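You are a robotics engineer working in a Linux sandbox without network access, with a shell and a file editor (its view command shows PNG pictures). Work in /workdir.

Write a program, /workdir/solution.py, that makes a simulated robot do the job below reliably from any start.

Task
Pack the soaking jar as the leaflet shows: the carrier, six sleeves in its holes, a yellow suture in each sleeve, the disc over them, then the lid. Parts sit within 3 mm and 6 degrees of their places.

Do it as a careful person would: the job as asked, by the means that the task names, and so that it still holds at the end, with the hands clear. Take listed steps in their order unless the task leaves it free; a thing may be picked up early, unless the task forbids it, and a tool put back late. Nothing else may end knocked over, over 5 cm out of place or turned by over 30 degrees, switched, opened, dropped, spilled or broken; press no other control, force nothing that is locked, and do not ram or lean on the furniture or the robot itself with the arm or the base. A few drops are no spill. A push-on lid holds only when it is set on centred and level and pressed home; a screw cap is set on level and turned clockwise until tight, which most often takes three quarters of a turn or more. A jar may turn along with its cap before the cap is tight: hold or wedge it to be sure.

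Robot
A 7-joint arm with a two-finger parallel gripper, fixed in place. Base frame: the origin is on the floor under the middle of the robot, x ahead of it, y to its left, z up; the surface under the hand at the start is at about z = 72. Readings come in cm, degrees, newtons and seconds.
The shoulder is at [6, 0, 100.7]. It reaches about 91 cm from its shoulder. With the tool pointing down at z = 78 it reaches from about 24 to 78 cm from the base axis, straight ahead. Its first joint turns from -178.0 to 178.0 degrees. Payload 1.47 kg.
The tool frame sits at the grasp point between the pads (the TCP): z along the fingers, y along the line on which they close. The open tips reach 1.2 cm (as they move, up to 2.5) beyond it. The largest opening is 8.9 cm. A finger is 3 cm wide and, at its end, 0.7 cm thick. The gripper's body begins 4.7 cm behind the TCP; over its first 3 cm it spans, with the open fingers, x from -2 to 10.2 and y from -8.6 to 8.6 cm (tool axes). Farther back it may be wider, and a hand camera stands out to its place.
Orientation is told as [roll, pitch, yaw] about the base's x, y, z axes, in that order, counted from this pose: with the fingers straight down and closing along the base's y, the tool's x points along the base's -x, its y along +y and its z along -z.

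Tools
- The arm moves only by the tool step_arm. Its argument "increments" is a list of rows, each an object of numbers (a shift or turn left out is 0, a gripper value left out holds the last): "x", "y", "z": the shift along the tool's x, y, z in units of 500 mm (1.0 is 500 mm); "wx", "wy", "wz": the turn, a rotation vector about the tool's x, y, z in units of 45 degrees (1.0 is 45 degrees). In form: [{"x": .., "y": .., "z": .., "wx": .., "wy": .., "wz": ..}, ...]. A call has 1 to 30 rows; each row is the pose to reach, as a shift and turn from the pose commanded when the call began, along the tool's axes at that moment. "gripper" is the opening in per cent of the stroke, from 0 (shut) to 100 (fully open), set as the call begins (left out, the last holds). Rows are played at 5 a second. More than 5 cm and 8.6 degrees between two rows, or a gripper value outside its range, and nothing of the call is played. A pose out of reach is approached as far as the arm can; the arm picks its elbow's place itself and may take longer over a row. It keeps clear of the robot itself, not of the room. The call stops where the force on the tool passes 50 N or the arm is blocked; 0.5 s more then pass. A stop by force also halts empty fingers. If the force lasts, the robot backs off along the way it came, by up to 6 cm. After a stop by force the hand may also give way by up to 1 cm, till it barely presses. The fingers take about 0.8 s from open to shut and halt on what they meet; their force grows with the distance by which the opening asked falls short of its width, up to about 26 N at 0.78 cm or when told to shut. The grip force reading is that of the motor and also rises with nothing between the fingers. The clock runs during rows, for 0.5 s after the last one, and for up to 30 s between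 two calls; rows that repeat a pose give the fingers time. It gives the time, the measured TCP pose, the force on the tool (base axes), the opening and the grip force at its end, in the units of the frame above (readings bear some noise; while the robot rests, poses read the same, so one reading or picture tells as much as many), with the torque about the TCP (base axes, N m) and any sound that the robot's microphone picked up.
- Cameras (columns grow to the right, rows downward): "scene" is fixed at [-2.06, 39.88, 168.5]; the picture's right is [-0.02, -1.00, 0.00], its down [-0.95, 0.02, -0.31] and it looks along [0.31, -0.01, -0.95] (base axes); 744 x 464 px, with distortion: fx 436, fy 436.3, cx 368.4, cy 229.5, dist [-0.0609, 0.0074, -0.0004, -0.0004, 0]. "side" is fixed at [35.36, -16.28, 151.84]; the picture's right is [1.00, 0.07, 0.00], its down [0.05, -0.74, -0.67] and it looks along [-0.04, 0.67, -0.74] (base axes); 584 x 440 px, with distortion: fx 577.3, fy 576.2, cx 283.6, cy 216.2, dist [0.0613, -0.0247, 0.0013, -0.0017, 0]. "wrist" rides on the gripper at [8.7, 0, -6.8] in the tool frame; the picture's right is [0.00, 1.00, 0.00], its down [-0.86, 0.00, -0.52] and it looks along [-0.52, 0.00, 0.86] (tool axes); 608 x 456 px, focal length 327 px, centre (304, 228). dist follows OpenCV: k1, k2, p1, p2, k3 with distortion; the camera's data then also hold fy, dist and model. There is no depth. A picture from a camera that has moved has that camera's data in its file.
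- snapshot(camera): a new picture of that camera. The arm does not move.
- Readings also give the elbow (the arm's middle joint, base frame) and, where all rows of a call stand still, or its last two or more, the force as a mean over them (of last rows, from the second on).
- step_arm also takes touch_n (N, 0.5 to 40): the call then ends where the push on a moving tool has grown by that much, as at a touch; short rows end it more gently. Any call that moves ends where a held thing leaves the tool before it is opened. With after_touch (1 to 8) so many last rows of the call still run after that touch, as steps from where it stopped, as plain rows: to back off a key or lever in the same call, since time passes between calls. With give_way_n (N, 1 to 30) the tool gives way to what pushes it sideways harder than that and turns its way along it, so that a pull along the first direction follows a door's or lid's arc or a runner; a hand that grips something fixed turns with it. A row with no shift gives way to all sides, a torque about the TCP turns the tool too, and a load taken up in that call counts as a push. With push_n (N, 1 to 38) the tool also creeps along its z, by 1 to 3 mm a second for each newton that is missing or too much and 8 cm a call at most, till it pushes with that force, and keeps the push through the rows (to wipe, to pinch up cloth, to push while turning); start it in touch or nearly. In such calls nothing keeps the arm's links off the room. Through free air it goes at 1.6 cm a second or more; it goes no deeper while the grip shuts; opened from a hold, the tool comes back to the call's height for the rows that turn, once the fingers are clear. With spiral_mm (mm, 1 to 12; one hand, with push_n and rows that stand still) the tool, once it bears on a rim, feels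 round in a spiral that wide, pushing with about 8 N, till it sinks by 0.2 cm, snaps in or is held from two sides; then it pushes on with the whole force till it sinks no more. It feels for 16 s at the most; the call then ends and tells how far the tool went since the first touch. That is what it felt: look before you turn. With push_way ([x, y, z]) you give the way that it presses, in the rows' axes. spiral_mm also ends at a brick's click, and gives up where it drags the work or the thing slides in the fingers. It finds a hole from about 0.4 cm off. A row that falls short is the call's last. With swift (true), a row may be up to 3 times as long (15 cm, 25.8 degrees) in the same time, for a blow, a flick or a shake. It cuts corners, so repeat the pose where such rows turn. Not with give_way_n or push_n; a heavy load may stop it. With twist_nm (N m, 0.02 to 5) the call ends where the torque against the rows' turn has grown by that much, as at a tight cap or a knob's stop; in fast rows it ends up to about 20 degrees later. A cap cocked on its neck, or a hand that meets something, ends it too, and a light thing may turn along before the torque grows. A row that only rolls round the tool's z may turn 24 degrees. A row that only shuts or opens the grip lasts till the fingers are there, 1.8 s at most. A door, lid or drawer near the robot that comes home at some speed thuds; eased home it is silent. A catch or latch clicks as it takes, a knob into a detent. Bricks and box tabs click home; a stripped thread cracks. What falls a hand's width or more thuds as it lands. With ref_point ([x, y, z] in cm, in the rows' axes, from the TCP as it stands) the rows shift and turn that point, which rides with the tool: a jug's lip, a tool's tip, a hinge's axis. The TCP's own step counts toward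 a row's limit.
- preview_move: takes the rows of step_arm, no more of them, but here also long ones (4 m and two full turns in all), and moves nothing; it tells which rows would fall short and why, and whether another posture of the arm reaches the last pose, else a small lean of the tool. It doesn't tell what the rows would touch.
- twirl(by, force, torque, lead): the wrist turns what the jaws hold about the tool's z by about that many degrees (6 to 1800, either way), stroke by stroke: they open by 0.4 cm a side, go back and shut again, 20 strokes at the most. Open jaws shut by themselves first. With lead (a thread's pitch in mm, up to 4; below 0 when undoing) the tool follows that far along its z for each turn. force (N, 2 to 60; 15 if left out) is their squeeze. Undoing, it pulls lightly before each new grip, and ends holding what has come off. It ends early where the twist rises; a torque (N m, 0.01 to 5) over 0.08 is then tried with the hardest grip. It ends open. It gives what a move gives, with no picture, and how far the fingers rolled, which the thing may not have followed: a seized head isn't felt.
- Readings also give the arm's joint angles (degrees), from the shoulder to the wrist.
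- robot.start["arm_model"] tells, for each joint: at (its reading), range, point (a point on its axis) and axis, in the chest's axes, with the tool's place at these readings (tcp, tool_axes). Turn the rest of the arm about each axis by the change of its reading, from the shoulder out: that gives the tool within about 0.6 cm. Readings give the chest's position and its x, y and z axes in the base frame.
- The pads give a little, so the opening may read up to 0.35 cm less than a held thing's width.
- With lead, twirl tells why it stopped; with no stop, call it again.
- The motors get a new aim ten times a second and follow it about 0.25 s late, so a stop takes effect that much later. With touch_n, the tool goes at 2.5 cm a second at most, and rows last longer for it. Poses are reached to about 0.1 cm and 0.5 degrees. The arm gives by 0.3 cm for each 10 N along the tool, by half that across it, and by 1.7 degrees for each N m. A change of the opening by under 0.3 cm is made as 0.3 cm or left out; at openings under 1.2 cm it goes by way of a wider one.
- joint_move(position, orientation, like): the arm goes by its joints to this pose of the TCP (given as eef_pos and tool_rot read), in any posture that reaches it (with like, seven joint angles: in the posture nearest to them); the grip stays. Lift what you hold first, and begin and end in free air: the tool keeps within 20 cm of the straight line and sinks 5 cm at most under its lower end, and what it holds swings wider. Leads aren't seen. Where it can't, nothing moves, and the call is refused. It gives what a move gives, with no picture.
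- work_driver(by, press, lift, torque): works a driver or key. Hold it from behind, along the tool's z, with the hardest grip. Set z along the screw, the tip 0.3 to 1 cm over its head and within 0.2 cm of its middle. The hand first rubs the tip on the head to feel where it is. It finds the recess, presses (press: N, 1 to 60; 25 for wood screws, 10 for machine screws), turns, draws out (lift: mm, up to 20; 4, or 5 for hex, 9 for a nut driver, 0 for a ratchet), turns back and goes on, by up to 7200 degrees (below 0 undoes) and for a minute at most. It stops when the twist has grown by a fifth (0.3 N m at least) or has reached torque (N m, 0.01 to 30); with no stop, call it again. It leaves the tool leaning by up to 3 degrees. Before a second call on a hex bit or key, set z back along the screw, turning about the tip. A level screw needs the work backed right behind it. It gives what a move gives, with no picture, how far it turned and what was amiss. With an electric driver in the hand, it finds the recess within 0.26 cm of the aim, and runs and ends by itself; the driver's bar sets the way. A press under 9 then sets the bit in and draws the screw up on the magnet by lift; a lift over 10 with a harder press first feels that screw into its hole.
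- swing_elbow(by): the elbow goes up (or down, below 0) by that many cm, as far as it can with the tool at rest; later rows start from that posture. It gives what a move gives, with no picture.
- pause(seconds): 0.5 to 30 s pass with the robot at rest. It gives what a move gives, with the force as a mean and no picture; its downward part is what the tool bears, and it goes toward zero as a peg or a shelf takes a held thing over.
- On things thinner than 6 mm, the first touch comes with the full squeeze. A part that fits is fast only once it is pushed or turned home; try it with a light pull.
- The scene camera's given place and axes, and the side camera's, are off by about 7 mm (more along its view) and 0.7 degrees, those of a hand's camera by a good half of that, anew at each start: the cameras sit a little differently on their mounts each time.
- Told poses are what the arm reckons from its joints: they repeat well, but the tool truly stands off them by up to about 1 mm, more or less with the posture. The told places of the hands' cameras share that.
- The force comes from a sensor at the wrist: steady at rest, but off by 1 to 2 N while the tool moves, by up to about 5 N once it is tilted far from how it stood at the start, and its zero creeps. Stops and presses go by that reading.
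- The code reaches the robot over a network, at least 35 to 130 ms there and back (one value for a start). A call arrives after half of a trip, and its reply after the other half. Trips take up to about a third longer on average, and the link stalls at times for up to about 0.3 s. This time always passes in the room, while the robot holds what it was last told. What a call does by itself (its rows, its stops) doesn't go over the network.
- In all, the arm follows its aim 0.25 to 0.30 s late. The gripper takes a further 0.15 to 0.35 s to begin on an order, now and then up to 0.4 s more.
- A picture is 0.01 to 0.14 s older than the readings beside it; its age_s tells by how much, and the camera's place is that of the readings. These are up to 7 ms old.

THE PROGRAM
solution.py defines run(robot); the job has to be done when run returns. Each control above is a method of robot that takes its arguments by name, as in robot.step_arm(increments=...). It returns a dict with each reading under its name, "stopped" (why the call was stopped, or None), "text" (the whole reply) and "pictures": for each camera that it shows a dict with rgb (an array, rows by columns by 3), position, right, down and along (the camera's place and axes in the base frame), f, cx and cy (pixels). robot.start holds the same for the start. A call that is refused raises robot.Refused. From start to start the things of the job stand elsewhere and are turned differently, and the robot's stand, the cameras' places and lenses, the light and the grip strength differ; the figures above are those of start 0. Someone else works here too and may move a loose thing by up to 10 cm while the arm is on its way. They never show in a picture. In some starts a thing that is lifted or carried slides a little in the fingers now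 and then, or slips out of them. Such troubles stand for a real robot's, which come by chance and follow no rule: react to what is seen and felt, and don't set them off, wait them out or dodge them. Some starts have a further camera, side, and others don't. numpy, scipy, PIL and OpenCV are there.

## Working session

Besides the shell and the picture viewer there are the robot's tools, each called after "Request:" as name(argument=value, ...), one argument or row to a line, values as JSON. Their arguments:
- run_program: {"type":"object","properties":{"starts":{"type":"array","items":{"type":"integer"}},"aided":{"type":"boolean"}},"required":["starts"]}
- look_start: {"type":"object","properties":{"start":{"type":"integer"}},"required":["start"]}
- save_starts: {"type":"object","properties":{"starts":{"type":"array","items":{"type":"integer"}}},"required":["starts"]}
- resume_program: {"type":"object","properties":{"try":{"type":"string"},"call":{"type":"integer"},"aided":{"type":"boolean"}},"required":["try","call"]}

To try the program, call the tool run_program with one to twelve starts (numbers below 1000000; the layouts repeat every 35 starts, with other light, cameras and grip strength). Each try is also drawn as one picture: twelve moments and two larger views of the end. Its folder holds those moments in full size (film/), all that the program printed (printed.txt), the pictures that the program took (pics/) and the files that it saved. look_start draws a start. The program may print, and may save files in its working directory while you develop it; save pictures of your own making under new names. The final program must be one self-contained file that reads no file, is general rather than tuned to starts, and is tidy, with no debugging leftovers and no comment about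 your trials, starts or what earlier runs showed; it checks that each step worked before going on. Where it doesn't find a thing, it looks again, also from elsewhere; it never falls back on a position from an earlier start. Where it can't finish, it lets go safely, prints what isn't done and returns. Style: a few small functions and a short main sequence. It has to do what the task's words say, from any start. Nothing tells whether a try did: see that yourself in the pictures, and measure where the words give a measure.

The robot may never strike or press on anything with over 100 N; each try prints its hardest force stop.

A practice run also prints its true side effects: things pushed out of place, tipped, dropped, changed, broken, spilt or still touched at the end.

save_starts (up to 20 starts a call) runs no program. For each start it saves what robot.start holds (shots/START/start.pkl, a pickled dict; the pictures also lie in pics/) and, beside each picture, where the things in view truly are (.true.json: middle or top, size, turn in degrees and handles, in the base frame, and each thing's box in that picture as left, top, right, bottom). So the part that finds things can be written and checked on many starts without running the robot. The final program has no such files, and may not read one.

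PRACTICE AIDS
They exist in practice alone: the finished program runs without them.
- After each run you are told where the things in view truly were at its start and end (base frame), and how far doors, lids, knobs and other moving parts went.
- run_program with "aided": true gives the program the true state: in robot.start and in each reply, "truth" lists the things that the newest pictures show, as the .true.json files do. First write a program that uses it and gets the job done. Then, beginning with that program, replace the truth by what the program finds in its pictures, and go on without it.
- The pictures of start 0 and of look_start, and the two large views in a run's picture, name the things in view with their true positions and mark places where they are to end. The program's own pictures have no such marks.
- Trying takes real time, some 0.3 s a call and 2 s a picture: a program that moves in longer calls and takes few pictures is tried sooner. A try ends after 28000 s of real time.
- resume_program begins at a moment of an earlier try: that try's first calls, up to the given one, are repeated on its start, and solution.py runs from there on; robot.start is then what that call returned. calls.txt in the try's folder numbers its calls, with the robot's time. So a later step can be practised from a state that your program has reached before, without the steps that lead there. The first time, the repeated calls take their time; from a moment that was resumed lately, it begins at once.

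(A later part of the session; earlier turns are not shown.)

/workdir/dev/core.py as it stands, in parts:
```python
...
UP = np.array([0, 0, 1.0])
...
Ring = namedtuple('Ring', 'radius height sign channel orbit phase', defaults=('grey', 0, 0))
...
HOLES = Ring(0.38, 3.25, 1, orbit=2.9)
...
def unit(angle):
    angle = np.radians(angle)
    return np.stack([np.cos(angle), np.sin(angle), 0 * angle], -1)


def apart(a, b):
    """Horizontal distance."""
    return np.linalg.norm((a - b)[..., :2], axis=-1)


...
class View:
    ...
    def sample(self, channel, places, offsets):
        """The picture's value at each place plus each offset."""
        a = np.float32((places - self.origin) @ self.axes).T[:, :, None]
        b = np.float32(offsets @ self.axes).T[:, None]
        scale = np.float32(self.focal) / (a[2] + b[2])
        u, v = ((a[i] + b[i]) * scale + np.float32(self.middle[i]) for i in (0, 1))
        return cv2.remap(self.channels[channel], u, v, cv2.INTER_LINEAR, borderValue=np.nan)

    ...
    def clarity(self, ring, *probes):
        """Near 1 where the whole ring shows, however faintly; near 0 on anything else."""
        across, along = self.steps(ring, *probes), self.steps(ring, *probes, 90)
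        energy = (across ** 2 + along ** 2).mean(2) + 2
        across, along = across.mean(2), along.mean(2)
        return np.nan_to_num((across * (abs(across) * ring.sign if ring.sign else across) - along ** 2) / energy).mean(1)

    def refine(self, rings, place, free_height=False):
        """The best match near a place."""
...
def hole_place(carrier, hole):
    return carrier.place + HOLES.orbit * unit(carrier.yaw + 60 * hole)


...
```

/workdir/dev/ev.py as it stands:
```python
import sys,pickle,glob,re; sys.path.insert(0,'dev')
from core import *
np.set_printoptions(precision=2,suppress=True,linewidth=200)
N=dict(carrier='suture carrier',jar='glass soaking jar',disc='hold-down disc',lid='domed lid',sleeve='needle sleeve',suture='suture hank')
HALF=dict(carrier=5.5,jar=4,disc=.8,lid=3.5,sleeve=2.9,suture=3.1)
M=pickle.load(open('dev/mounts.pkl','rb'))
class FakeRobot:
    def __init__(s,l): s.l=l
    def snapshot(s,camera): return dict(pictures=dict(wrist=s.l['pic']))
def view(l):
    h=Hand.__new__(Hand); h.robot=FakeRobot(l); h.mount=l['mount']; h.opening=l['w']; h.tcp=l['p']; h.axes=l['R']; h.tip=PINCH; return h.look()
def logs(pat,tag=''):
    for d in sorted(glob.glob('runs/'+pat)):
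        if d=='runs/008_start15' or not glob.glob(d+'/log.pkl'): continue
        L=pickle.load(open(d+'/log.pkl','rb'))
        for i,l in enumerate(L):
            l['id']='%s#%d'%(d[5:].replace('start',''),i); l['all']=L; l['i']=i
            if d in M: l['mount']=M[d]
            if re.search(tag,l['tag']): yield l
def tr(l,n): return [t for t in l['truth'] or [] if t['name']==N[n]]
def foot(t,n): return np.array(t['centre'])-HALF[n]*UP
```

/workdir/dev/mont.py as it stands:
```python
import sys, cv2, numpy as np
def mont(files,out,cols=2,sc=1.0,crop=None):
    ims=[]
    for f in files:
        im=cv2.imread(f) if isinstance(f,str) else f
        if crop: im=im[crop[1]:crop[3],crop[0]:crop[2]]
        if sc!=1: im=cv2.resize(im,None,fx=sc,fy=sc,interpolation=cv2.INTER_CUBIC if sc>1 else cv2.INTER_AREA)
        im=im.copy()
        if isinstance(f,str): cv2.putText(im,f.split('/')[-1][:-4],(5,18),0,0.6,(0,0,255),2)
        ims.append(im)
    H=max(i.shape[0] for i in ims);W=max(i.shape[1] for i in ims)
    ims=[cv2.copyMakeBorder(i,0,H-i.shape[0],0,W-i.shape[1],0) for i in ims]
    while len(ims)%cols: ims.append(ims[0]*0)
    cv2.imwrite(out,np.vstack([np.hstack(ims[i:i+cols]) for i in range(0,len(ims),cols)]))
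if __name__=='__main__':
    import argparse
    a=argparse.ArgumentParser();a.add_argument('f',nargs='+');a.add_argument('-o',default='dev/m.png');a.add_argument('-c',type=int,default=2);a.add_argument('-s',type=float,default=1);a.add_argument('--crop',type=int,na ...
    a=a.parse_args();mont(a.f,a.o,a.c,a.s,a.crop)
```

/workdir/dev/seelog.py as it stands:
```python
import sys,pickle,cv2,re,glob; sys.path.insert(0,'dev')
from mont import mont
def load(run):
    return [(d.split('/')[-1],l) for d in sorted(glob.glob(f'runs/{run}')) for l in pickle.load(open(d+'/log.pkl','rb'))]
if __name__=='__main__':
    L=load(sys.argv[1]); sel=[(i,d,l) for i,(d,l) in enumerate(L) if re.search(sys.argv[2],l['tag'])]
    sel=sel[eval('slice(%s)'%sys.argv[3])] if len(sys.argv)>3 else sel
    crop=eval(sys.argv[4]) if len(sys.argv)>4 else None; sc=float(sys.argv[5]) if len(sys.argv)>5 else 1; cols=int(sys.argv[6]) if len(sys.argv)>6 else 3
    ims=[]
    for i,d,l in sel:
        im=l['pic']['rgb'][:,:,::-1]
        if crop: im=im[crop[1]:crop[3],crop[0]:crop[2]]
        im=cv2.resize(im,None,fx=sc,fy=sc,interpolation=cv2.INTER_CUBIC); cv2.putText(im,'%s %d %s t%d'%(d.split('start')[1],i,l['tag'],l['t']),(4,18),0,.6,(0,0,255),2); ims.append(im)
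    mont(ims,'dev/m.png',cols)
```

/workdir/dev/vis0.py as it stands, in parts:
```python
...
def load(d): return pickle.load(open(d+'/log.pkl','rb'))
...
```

View /workdir/start0/pics/000_side.png

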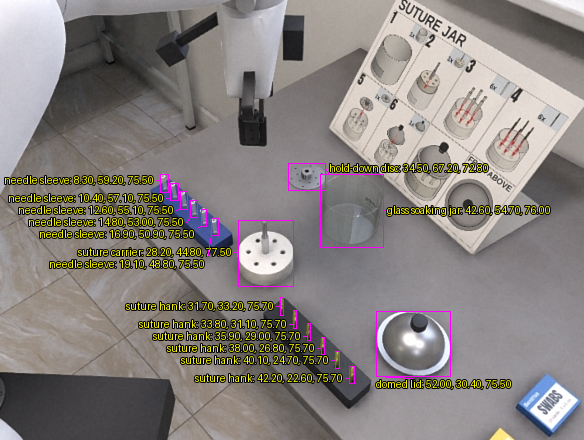

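```bash
cd /workdir && cat runs/009_start0/out.txt | cut -c1-170 | head -150; python3 - <<'E'
import pickle
s=pickle.load(open('shots/0/start.pkl','rb'))
print(s['arm_model'])
print(s.keys())
E
```

```text
  34.5 #8 c18 mount [ 0.01 -0.36 -0.08 -0.2  -0.02  0.11] 0.11
  48.6 #11 c25 plan [ 0.5  63.57 21.  ]
  62.2 #12 c27 take carrier <0.98 [28.18 44.79 72.  ] 2.5> 1
  68.9 #12 c31 gripped carrier None 0.80 [ 0.02  0.01 -0.02]
  72.4 #13 c34 held carrier <0.30 [36.89 46.14 81.31] 54.2> [0.13 0.01 0.14] 0.80
  72.4 #13 c34 jar <0.77 [42.56 54.7  72.  ] -2.2> [-0.08 -0.02  0.  ]
  77.7 #13 c38 above carrier None [-0.03  0.03  8.37] [42.56 54.7  72.6 ]
  83.0 #13 c39 down carrier True [ 0.03  0.07 -0.11] 0.80
  86.9 #14 c43 done carrier 0
  86.9 #14 c43 jar <0.98 [42.53 54.66 72.6 ] 55.1> [-0.03 -0.04  0.  ]
  86.9 #14 c43 plan [ 0.46  9.97 21.  ]
  89.9 #15 c45 take sleeve <0.40 [19.04 48.79 72.6 ] -0.9> 6
  98.2 #15 c49 gripped sleeve None 0.88 [-0.04 -0.02 -0.01]
 102.8 #16 c52 held sleeve <0.97 [36.44 53.23 84.72] -0.6> [-0.02  0.01  0.  ] 0.88
 102.8 #16 c52 jar <0.97 [42.54 54.64 72.6 ] 55.1> [ 0.01 -0.02  0.  ]
 108.6 #16 c54 above sleeve None [-0.03 -0.03  1.77] [45.43 54.39 75.1 ]
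 110.6 #16 c55 down sleeve False [ 0.02  0.02 -0.02] 0.88
 114.8 #17 c59 done sleeve 0
 114.8 #17 c59 jar <0.92 [42.53 54.66 72.6 ] 55.1> [-0.    0.02  0.  ]
 114.8 #17 c59 plan [ 0.45  7.9  21.  ]
 117.7 #18 c61 take sleeve <0.70 [14.77 52.94 72.6 ] 0.8> 4
 117.7 #18 c61 plan [ 0.45  5.59 21.  ]
 119.7 #19 c63 take sleeve <0.75 [16.91 50.87 72.6 ] -0.1> 4
 119.7 #19 c63 plan [ 0.5  77.89 21.  ]
 123.6 #20 c65 take sleeve <0.72 [14.74 52.9  72.6 ] -1.1> 4
 123.6 #20 c65 plan [ 0.45  5.61 21.  ]
 128.1 #21 c67 take sleeve <0.43 [14.72 52.9  72.6 ] -1.6> 5
 138.8 #21 c73 gripped sleeve None 0.88 [-0.05 -0.06  0.03]
 143.7 #22 c76 held sleeve <0.97 [39.03 49.53 84.85] -0.4> [-0.04 -0.09  0.  ] 0.88
 143.7 #22 c76 jar <0.90 [42.54 54.65 72.6 ] 55.2> [ 0.   -0.01  0.  ]
 149.5 #22 c78 above sleeve None [ 0.02 -0.    1.82] [44.19 57.03 75.1 ]
 151.5 #22 c79 down sleeve False [-0.04 -0.03  0.07] 0.88
 156.3 #23 c83 done sleeve 1
 156.3 #23 c83 jar <0.86 [42.53 54.63 72.6 ] 55.2> [-0.   -0.02  0.  ]
 156.3 #23 c83 plan [ 0.47 77.89 21.  ]
 159.1 #24 c85 take sleeve <0.77 [12.6  54.93 72.6 ] 2.3> 3
 159.1 #24 c85 plan [ 0.45  8.15 21.  ]
 163.2 #25 c87 take sleeve <0.40 [12.56 55.   72.6 ] -0.8> 4
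 174.0 #25 c93 gripped sleeve None 0.88 [-0.03 -0.01 -0.01]
 179.9 #26 c96 held sleeve <0.96 [43.42 48.55 84.66] -0.5> [-0.01 -0.05  0.  ] 0.88
 179.9 #26 c96 jar <0.84 [42.54 54.66 72.6 ] 55.5> [0.   0.02 0.  ]
 186.9 #26 c99 above sleeve None [-0.01  0.01  1.76] [41.29 57.28 75.1 ]
 188.9 #26 c100 down sleeve False [-0.04 -0.04  0.04] 0.88
 193.0 #27 c104 done sleeve 2
 193.0 #27 c104 jar <0.82 [42.51 54.66 72.6 ] 55.2> [-0.03 -0.    0.  ]
 193.0 #27 c104 plan [ 0.41 77.89 21.  ]
 196.1 #28 c106 take sleeve <0.79 [10.4  56.99 72.6 ] -0.2> 2
 196.1 #28 c106 plan [ 0.41 10.58 21.  ]
 200.2 #29 c108 take sleeve <0.48 [10.38 57.04 72.6 ] -1.6> 3
 208.7 #29 c112 gripped sleeve None 0.88 [-0.02 -0.02 -0.03]
 216.5 #30 c115 held sleeve <0.98 [48.25 52.42 84.64] -3.6> [ 0.02 -0.04  0.  ] 0.88
 216.5 #30 c115 jar <0.78 [42.54 54.67 72.6 ] 55.3> [0.03 0.02 0.  ]
 222.3 #30 c117 above sleeve None [-0.   -0.01  1.81] [39.65 54.91 75.1 ]
 224.3 #30 c118 down sleeve False [ 0.05 -0.05  0.01] 0.88
 228.6 #31 c122 done sleeve 3
 228.6 #31 c122 jar <0.76 [42.54 54.64 72.6 ] 55.3> [ 0.   -0.04  0.  ]
 228.6 #31 c122 plan [ 0.33 77.91 42.  ]
 232.4 #32 c124 take sleeve <0.76 [16.88 50.78 72.6 ] -0.2> 2
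 241.6 #32 c128 gripped sleeve None 0.84 [0.04 0.01 0.01]
 246.5 #33 c131 held sleeve <0.78 [35.97 44.59 84.65] 1.6> [0.05 0.01 0.  ] 0.84
 246.5 #33 c131 jar <0.83 [42.55 54.64 72.6 ] 54.0> [0.01 0.01 0.  ]
 254.7 #33 c135 above sleeve None [ 0.04 -0.03  1.84] [40.85 52.3  75.1 ]
 256.6 #33 c136 down sleeve False [ 0.01  0.02 -0.05] 0.84
 261.2 #34 c140 done sleeve 4
 261.2 #34 c140 jar <0.83 [42.52 54.67 72.6 ] 56.4> [-0.03  0.02  0.  ]
 261.2 #34 c140 plan [ 0.43 87.83 21.  ]
 264.3 #35 c142 take sleeve <0.56 [ 8.23 59.1  72.6 ] -0.7> 1
 272.9 #35 c146 gripped sleeve None 0.88 [-0.02  0.01 -0.  ]
 280.6 #36 c149 held sleeve <0.99 [38.19 58.97 84.98] -0.7> [0.1  0.11 0.  ] 0.88
 280.6 #36 c149 jar <0.72 [42.56 54.64 72.6 ] 55.3> [ 0.04 -0.03  0.  ]
 286.5 #36 c151 above sleeve None [-0.03  0.01  1.78] [43.8  52.02 75.1 ]
 288.5 #36 c152 down sleeve False [ 0.   -0.02 -0.  ] 0.88
 292.8 #37 c156 done sleeve 5
 292.8 #37 c156 jar <0.70 [42.56 54.66 72.6 ] 55.0> [0.   0.01 0.  ]
 292.8 #37 c156 plan [ 0.48 87.34 21.  ]
 298.2 #38 c158 take suture <0.97 [31.58 33.2  72.6 ] 0.0> 3
 307.5 #38 c163 gripped suture None 0.44 [-0.01  0.03 -0.11]
 312.4 #39 c166 held suture <0.44 [36.99 51.08 84.8 ] -1.7> [-0.3  -0.01  0.  ] 0.44
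 312.4 #39 c166 jar <0.49 [42.55 54.66 72.6 ] 54.7> [-0.01  0.01  0.  ]
 319.4 #39 c170 above suture None [-0.03 -0.06  3.21] [45.44 54.4  76.5 ]
 322.2 #39 c171 down suture False [0.02 0.02 0.05] 0.44
 326.4 #40 c175 done suture 0
 326.4 #40 c175 jar <0.46 [42.55 54.61 72.6 ] 54.1> [-0.   -0.06  0.  ]
 326.4 #40 c175 plan [ 0.5  48.27 21.  ]
 329.6 #41 c177 take suture <0.99 [33.68 31.05 72.6 ] -0.9> 4
 338.9 #41 c182 gripped suture None 0.44 [-0.02  0.04 -0.04]
 340.4 #41 c183 EVENT stop stopped in row 5: the held thing left the tool; the commanded pose is  [33.76, 31.24, 88.18] [0.1, 0.3, -0.1]
 344.1 #42 c186 EVENT lost suture
 352.5 #45 c193 plan [ 0.5  48.01 21.  ]
 358.4 #46 c195 take suture <0.94 [33.98 31.34 72.6 ] 1.1> 5
 368.6 #46 c201 gripped suture None 0.44 [-0.09  0.05 -0.  ]
 373.7 #47 c204 held suture <0.49 [38.66 49.09 84.75] -0.1> [-0.56 -0.01  0.  ] 0.44
 373.7 #47 c204 jar <0.45 [42.52 54.69 72.6 ] 57.3> [-0.04  0.08  0.  ]
 380.7 #47 c208 above suture None [0.02 0.03 3.26] [44.09 57.13 76.5 ]
 383.4 #47 c209 down suture False [ 0.04 -0.04  0.01] 0.44
 387.8 #48 c213 done suture 1
 387.8 #48 c213 jar <0.45 [42.52 54.68 72.6 ] 58.3> [ 0.   -0.01  0.  ]
 387.8 #48 c213 plan [ 0.47 84.17 21.  ]
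 390.8 #49 c215 take suture <0.98 [35.87 29.05 72.6 ] -1.8> 3
 400.9 #49 c221 gripped suture None 0.44 [-0.1   0.08 -0.08]
 405.5 #50 c224 held suture <0.44 [41.12 48.26 84.85] 1.9> [-0.23 -0.07  0.  ] 0.44
 405.5 #50 c224 jar <0.46 [42.52 54.64 72.6 ] 54.0> [-0.   -0.03  0.  ]
 410.2 #50 c226 above suture None [-0.03 -0.03  3.28] [41.34 57.29 76.5 ]
 413.0 #50 c227 down suture False [-0.03 -0.01  0.01] 0.44
 417.1 #51 c231 done suture 2
 417.1 #51 c231 jar <0.46 [42.47 54.69 72.6 ] 56.4> [-0.05  0.04  0.  ]
 417.1 #51 c231 plan [ 0.45 40.1  21.  ]
 420.0 #52 c233 take suture <0.99 [37.98 26.93 72.6 ] -2.6> 2
 429.1 #52 c238 gripped suture None 0.48 [ 0.03  0.01 -0.  ]
 435.6 #53 c241 held suture <0.47 [47.49 50.32 84.83] 1.0> [-0.23 -0.01  0.  ] 0.44
 435.6 #53 c241 jar <0.51 [42.54 54.7  72.6 ] 57.1> [0.07 0.01 0.  ]
 441.5 #53 c244 above suture None [ 0.02 -0.01  3.29] [39.64 54.84 76.5 ]
 444.2 #53 c245 down suture False [0.01 0.03 0.04] 0.44
 448.3 #54 c249 done suture 3
 448.3 #54 c249 jar <0.44 [42.56 54.66 72.6 ] 53.6> [ 0.02 -0.04  0.  ]
 448.3 #54 c249 plan [ 0.33 36.13 42.  ]
 453.6 #55 c251 take suture <0.39 [39.67 24.25 72.6 ] 2.1> 1
 464.3 #55 c257 gripped suture None 0.44 [-0.01  0.01 -0.01]
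 469.1 #56 c260 held suture <0.33 [35.8  44.92 85.07] 2.1> [ 0.1  -0.03  0.  ] 0.44
 469.1 #56 c260 jar <0.58 [42.62 55.68 72.6 ] 53.1> [0.06 1.03 0.  ]
 474.9 #56 c263 above suture None [-0.01 -0.02  3.27] [40.88 53.36 76.5 ]
 477.4 #56 c264 down suture True [0.11 0.09 0.67] 0.44
 477.4 #56 c264 EVENT blocked suture
 480.7 #57 c267 held suture <0.74 [36.09 44.64 84.78] -0.1> [ 0.16 -0.01  0.  ] 0.44
 480.7 #57 c267 jar <0.75 [42.54 54.68 72.6 ] 56.4> [-0.07 -1.01  0.  ]
 487.7 #57 c271 above suture None [ 0.01 -0.01  3.22] [40.94 52.26 76.5 ]
 490.5 #57 c272 down suture False [-0.01  0.03  0.07] 0.44
 494.5 #58 c276 done suture 4
 494.5 #58 c276 jar <0.74 [42.54 54.65 72.6 ] 54.1> [-0.   -0.02  0.  ]
 509.6 #63 c287 plan [ 0.45 31.97 21.  ]
 514.4 #64 c289 take suture <0.93 [41.91 22.07 72.6 ] -0.7> 1
 523.6 #64 c294 gripped suture None 0.44 [-0.03  0.03  0.01]
 527.6 #64 c296 EVENT stop stopped in row 6: the held thing left the tool; the commanded pose is  [39.65, 39.9, 92.43] [0.4, 0.4, -0.5]
 527.6 #65 c297 EVENT lost suture
 553.8 #72 c312 plan [ 0.45 13.67 21.  ]
 561.6 #73 c314 take suture <0.28 [65.32 14.29 72.6 ] -4.1> 1
 569.6 #73 c318 gripped suture None 0.00 [ 0.03 -0.04 -0.  ]
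 598.5 #80 c334 plan [ 0.45 13.68 21.  ]
 605.7 #81 c336 take suture <0.29 [65.32 14.36 72.6 ] -0.5> 1
 615.0 #81 c341 gripped suture None 0.00 [-0.02  0.    0.02]
 643.3 #88 c357 plan [ 0.45 13.68 21.  ]
 650.4 #89 c359 take suture <0.31 [65.32 14.28 72.6 ] -2.8> 1
 658.6 #89 c363 gripped suture None 0.00 [-0.03  0.03  0.07]
 686.3 #96 c379 plan [ 0.45 13.66 21.  ]
 693.1 #97 c381 take suture <0.30 [65.34 14.34 72.6 ] -0.8> 1
 701.3 #97 c385 gripped suture None 0.00 [0.04 0.01 0.03]
{'at': [60.63, -2.97, 0.47, 101.74, 0.01, 81.25, -118.88], 'range': [[-175.0, 175.0], [-116.0, 118.0], [-175.0, 175.0], [-3.0, 181.0], [-175.0, 175.0], [-95.0, 178.0], [-175.0, 175.0]], 'point': [[6.0, 0.0, 0.0], [6.0, 0.0, 0.0], [5.25, -1.33, 29.26], [7.79, 3.27, 29.53], [24.72, 33.94, 31.97], [24.72, 33.94, 31.97], [28.39, 40.59, 22.27]], 'axis': [[0.0, 0.0, 1.0], [-0.8715, 0.4904, 0.0], [-0.0254, -0.0452, 0.9987], [-0.8755, 0.4832, -0.0004], [0.4776, 0.8652, -0.1524], [-0.8755, 0.4833, -0.0002], [0.0, -0.0003, -1.0]], 'slides': [False, False, False, False, False, False, False], 'tcp': [28.39, 40.58, 7.29], 'tool_axes': [[-1.0, 0.0003, 0.0], [0.0003, 1.0, -0.0003], [0.0, -0.0003, -1.0]]}
dict_keys(['stopped', 'text', 'time', 'eef_pos', 'tool_rot', 'ft_force', 'torque', 'grip_width', 'finger_force', 'joint angles', 'elbow', 'chest position', 'chest axes', 'pictures', 'arm_model'])
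```

```bash
cd /workdir && python3 dev/seelog.py '009_start0' 'take sleeve|held suture|take suture' 0,18 '(154,90,454,400)' 1.1 6 && cp dev/m.png dev/m2.png; python3 dev/seelog.py '009_start0' 'held suture' 0,6 '(244,230,364,380)' 2.7 6
```

```text
(no output)
```

View /workdir/dev/m2.png

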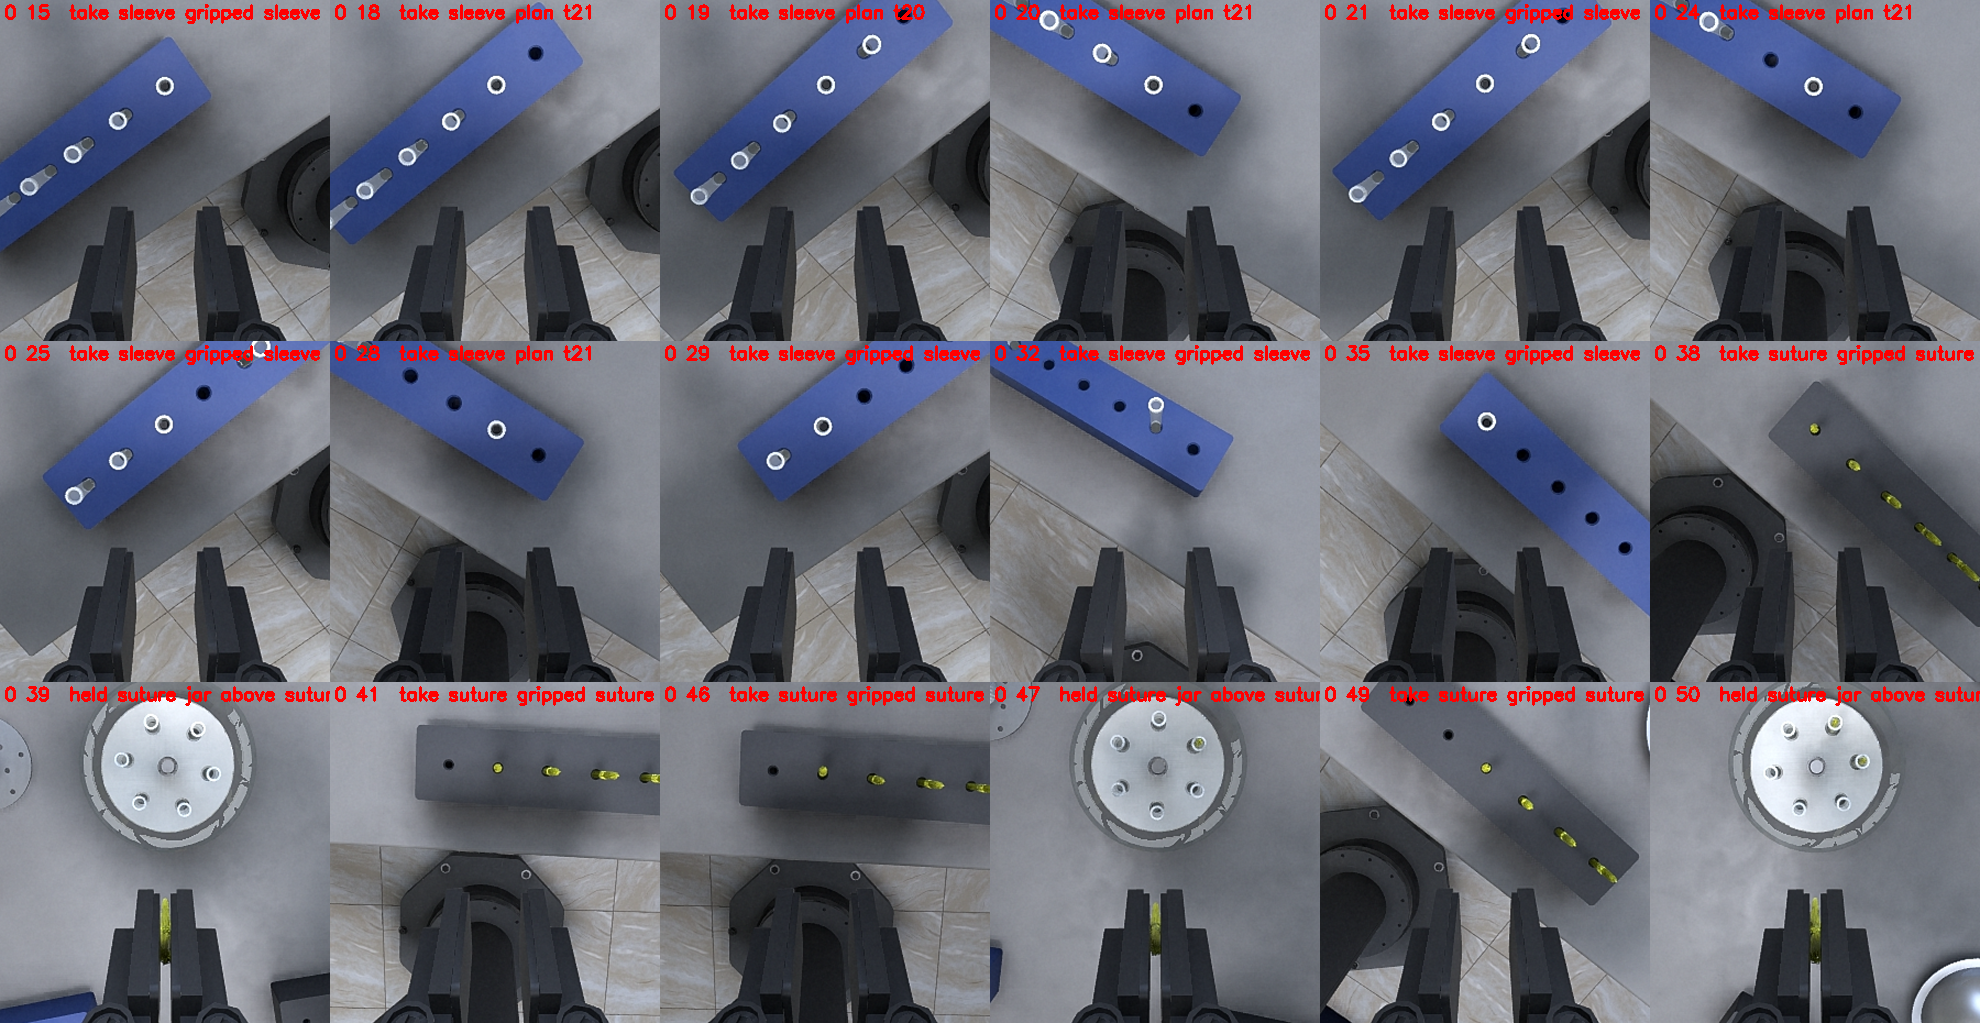

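View /workdir/dev/m.png

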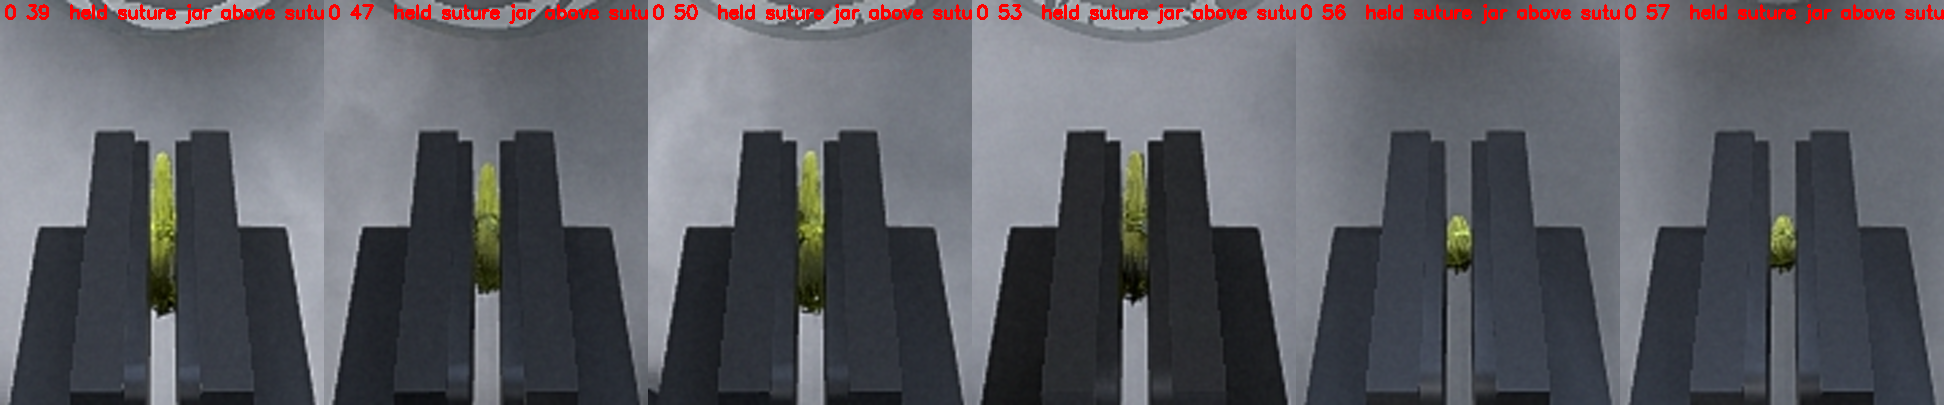

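```bash
cd /workdir && cat > dev/t2.py <<'E'
import sys; sys.path.insert(0,'dev')
from ev import *
RIM=Ring(0.3,6.3,1,orbit=2.9); RIMO=Ring(0.46,6.3,-1,orbit=2.9); STEM=Ring(0.34,11,0); EDGE=Ring(4.67,3.4,-1)
res={}
for l in list(logs('009*','jar'))+list(logs('00[78]*','(sleeve|suture|carrier) done')):
    c=tr(l,'carrier')
    if not c or foot(c[0],'carrier')[2]>72.8 or foot(c[0],'carrier')[2]<72.4: continue
    v=view(l); f=foot(c[0],'carrier'); 
    s=v.refine((EDGE,STEM,HOLES,RIM,RIMO),f)
    ang=np.degrees(np.arctan2(apart(v.origin,f),v.origin[2]-76))
    row=[]
    for h in range(6):
        p=hole_place(s,h)
        sl=any(apart(np.array(t['centre']),p)<0.6 and t['centre'][2]<77 for t in tr(l,'sleeve')); su=any(apart(np.array(t['centre']),p)<0.6 and t['centre'][2]<77 for t in tr(l,'suture'))
        g=0.8*np.linalg.norm(p-v.origin)/v.focal
        m=[v.clarity(r._replace(orbit=0),p[None],0,g,8)[0] for r in (HOLES,RIM,RIMO)]
        d=np.nanmean(v.sample('grey',p[None]+3.3*UP,0.15*unit(np.arange(0,360,45.))))/np.nanmean(v.sample('grey',p[None]+3.4*UP,0.9*unit(np.arange(0,360,15.))))
        y=np.nanmean(v.sample('yellow',p[None]+6.4*UP,0.1*unit(np.arange(0,360,45.))))
        res.setdefault((l['id'][:3]=='009',sl+su),[]).append(m+[d,y,ang])
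for k in sorted(res):
    a=np.array(res[k]); print(k,len(a)); print(np.nanpercentile(a,[0,5,50,95,100],axis=0).T)
E
python3 dev/t2.py
```

```text
Traceback (most recent call last):
  File "/workdir/dev/t2.py", line 8, in <module>
    v=view(l); f=foot(c[0],'carrier');
  File "/workdir/dev/ev.py", line 11, in view
    h=Hand.__new__(Hand); h.robot=FakeRobot(l); h.mount=l['mount']; h.opening=l['w']; h.tcp=l['p']; h.axes=l['R']; h.tip=PINCH; return h.look()
                                                        ~^^^^^^^^^
KeyError: 'mount'
```

```bash
cd /workdir && sed -i "s/00\[78\]\*/008*/" dev/t2.py && python3 dev/t2.py 2>&1 | grep -v Warn
```

```text
  d=np.nanmean(v.sample('grey',p[None]+3.3*UP,0.15*unit(np.arange(0,360,45.))))/np.nanmean(v.sample('grey',p[None]+3.4*UP,0.9*unit(np.arange(0,360,15.))))
  y=np.nanmean(v.sample('yellow',p[None]+6.4*UP,0.1*unit(np.arange(0,360,45.))))
(False, 0) 105
[[-0.24  0.    0.94  0.99  0.99]
 [-0.62 -0.57 -0.25  0.    0.65]
 [-0.85 -0.45 -0.1   0.11  0.29]
 [ 0.12  0.16  0.23  0.56  0.68]
 [ 0.    0.    0.    0.    0.  ]
 [ 2.17  2.92 15.85 22.87 31.66]]
(False, 1) 181
[[-0.8  -0.21  0.24  0.96  0.98]
 [-0.9  -0.26  0.39  0.95  0.99]
 [-0.57 -0.3   0.21  0.92  0.96]
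 [ 0.31  0.32  0.61  0.94  1.08]
 [ 0.    0.    0.    0.    0.  ]
 [ 2.17  3.06 14.81 24.87 31.66]]
(False, 2) 104
[[ -0.77  -0.38   0.     0.84   0.94]
 [ -0.28   0.     0.76   0.96   0.97]
 [ -0.55  -0.28   0.26   0.82   0.92]
 [  0.33   0.38   0.69   0.95   1.21]
 [  0.    16.91  39.08  83.75 103.47]
 [  3.53   3.59  14.64  25.19  25.99]]
(True, 0) 45
[[-0.35  0.42  0.97  0.99  0.99]
 [-0.62 -0.5  -0.32 -0.03  0.09]
 [-0.61 -0.56 -0.32 -0.15 -0.05]
 [ 0.1   0.12  0.19  0.47  1.13]
 [ 0.    0.    0.    0.   25.05]
 [ 0.17  0.17  0.49 21.39 21.55]]
(True, 1) 71
[[-0.07  0.27  0.44  0.94  0.97]
 [-0.11  0.7   0.91  0.96  0.97]
 [-0.33 -0.07  0.71  0.91  0.95]
 [ 0.44  0.46  0.72  0.83  0.9 ]
 [ 0.    0.    0.    0.    0.  ]
 [ 0.17  0.18  0.47 21.55 21.63]]
(True, 2) 28
[[-0.36 -0.15 -0.01  0.87  0.89]
 [-0.33 -0.3   0.92  0.96  0.97]
 [-0.69 -0.45  0.56  0.92  0.94]
 [ 0.47  0.48  0.76  0.99  1.09]
 [ 0.    0.   48.   61.07 64.79]
 [ 0.38  0.38  0.58 21.63 21.63]]
```

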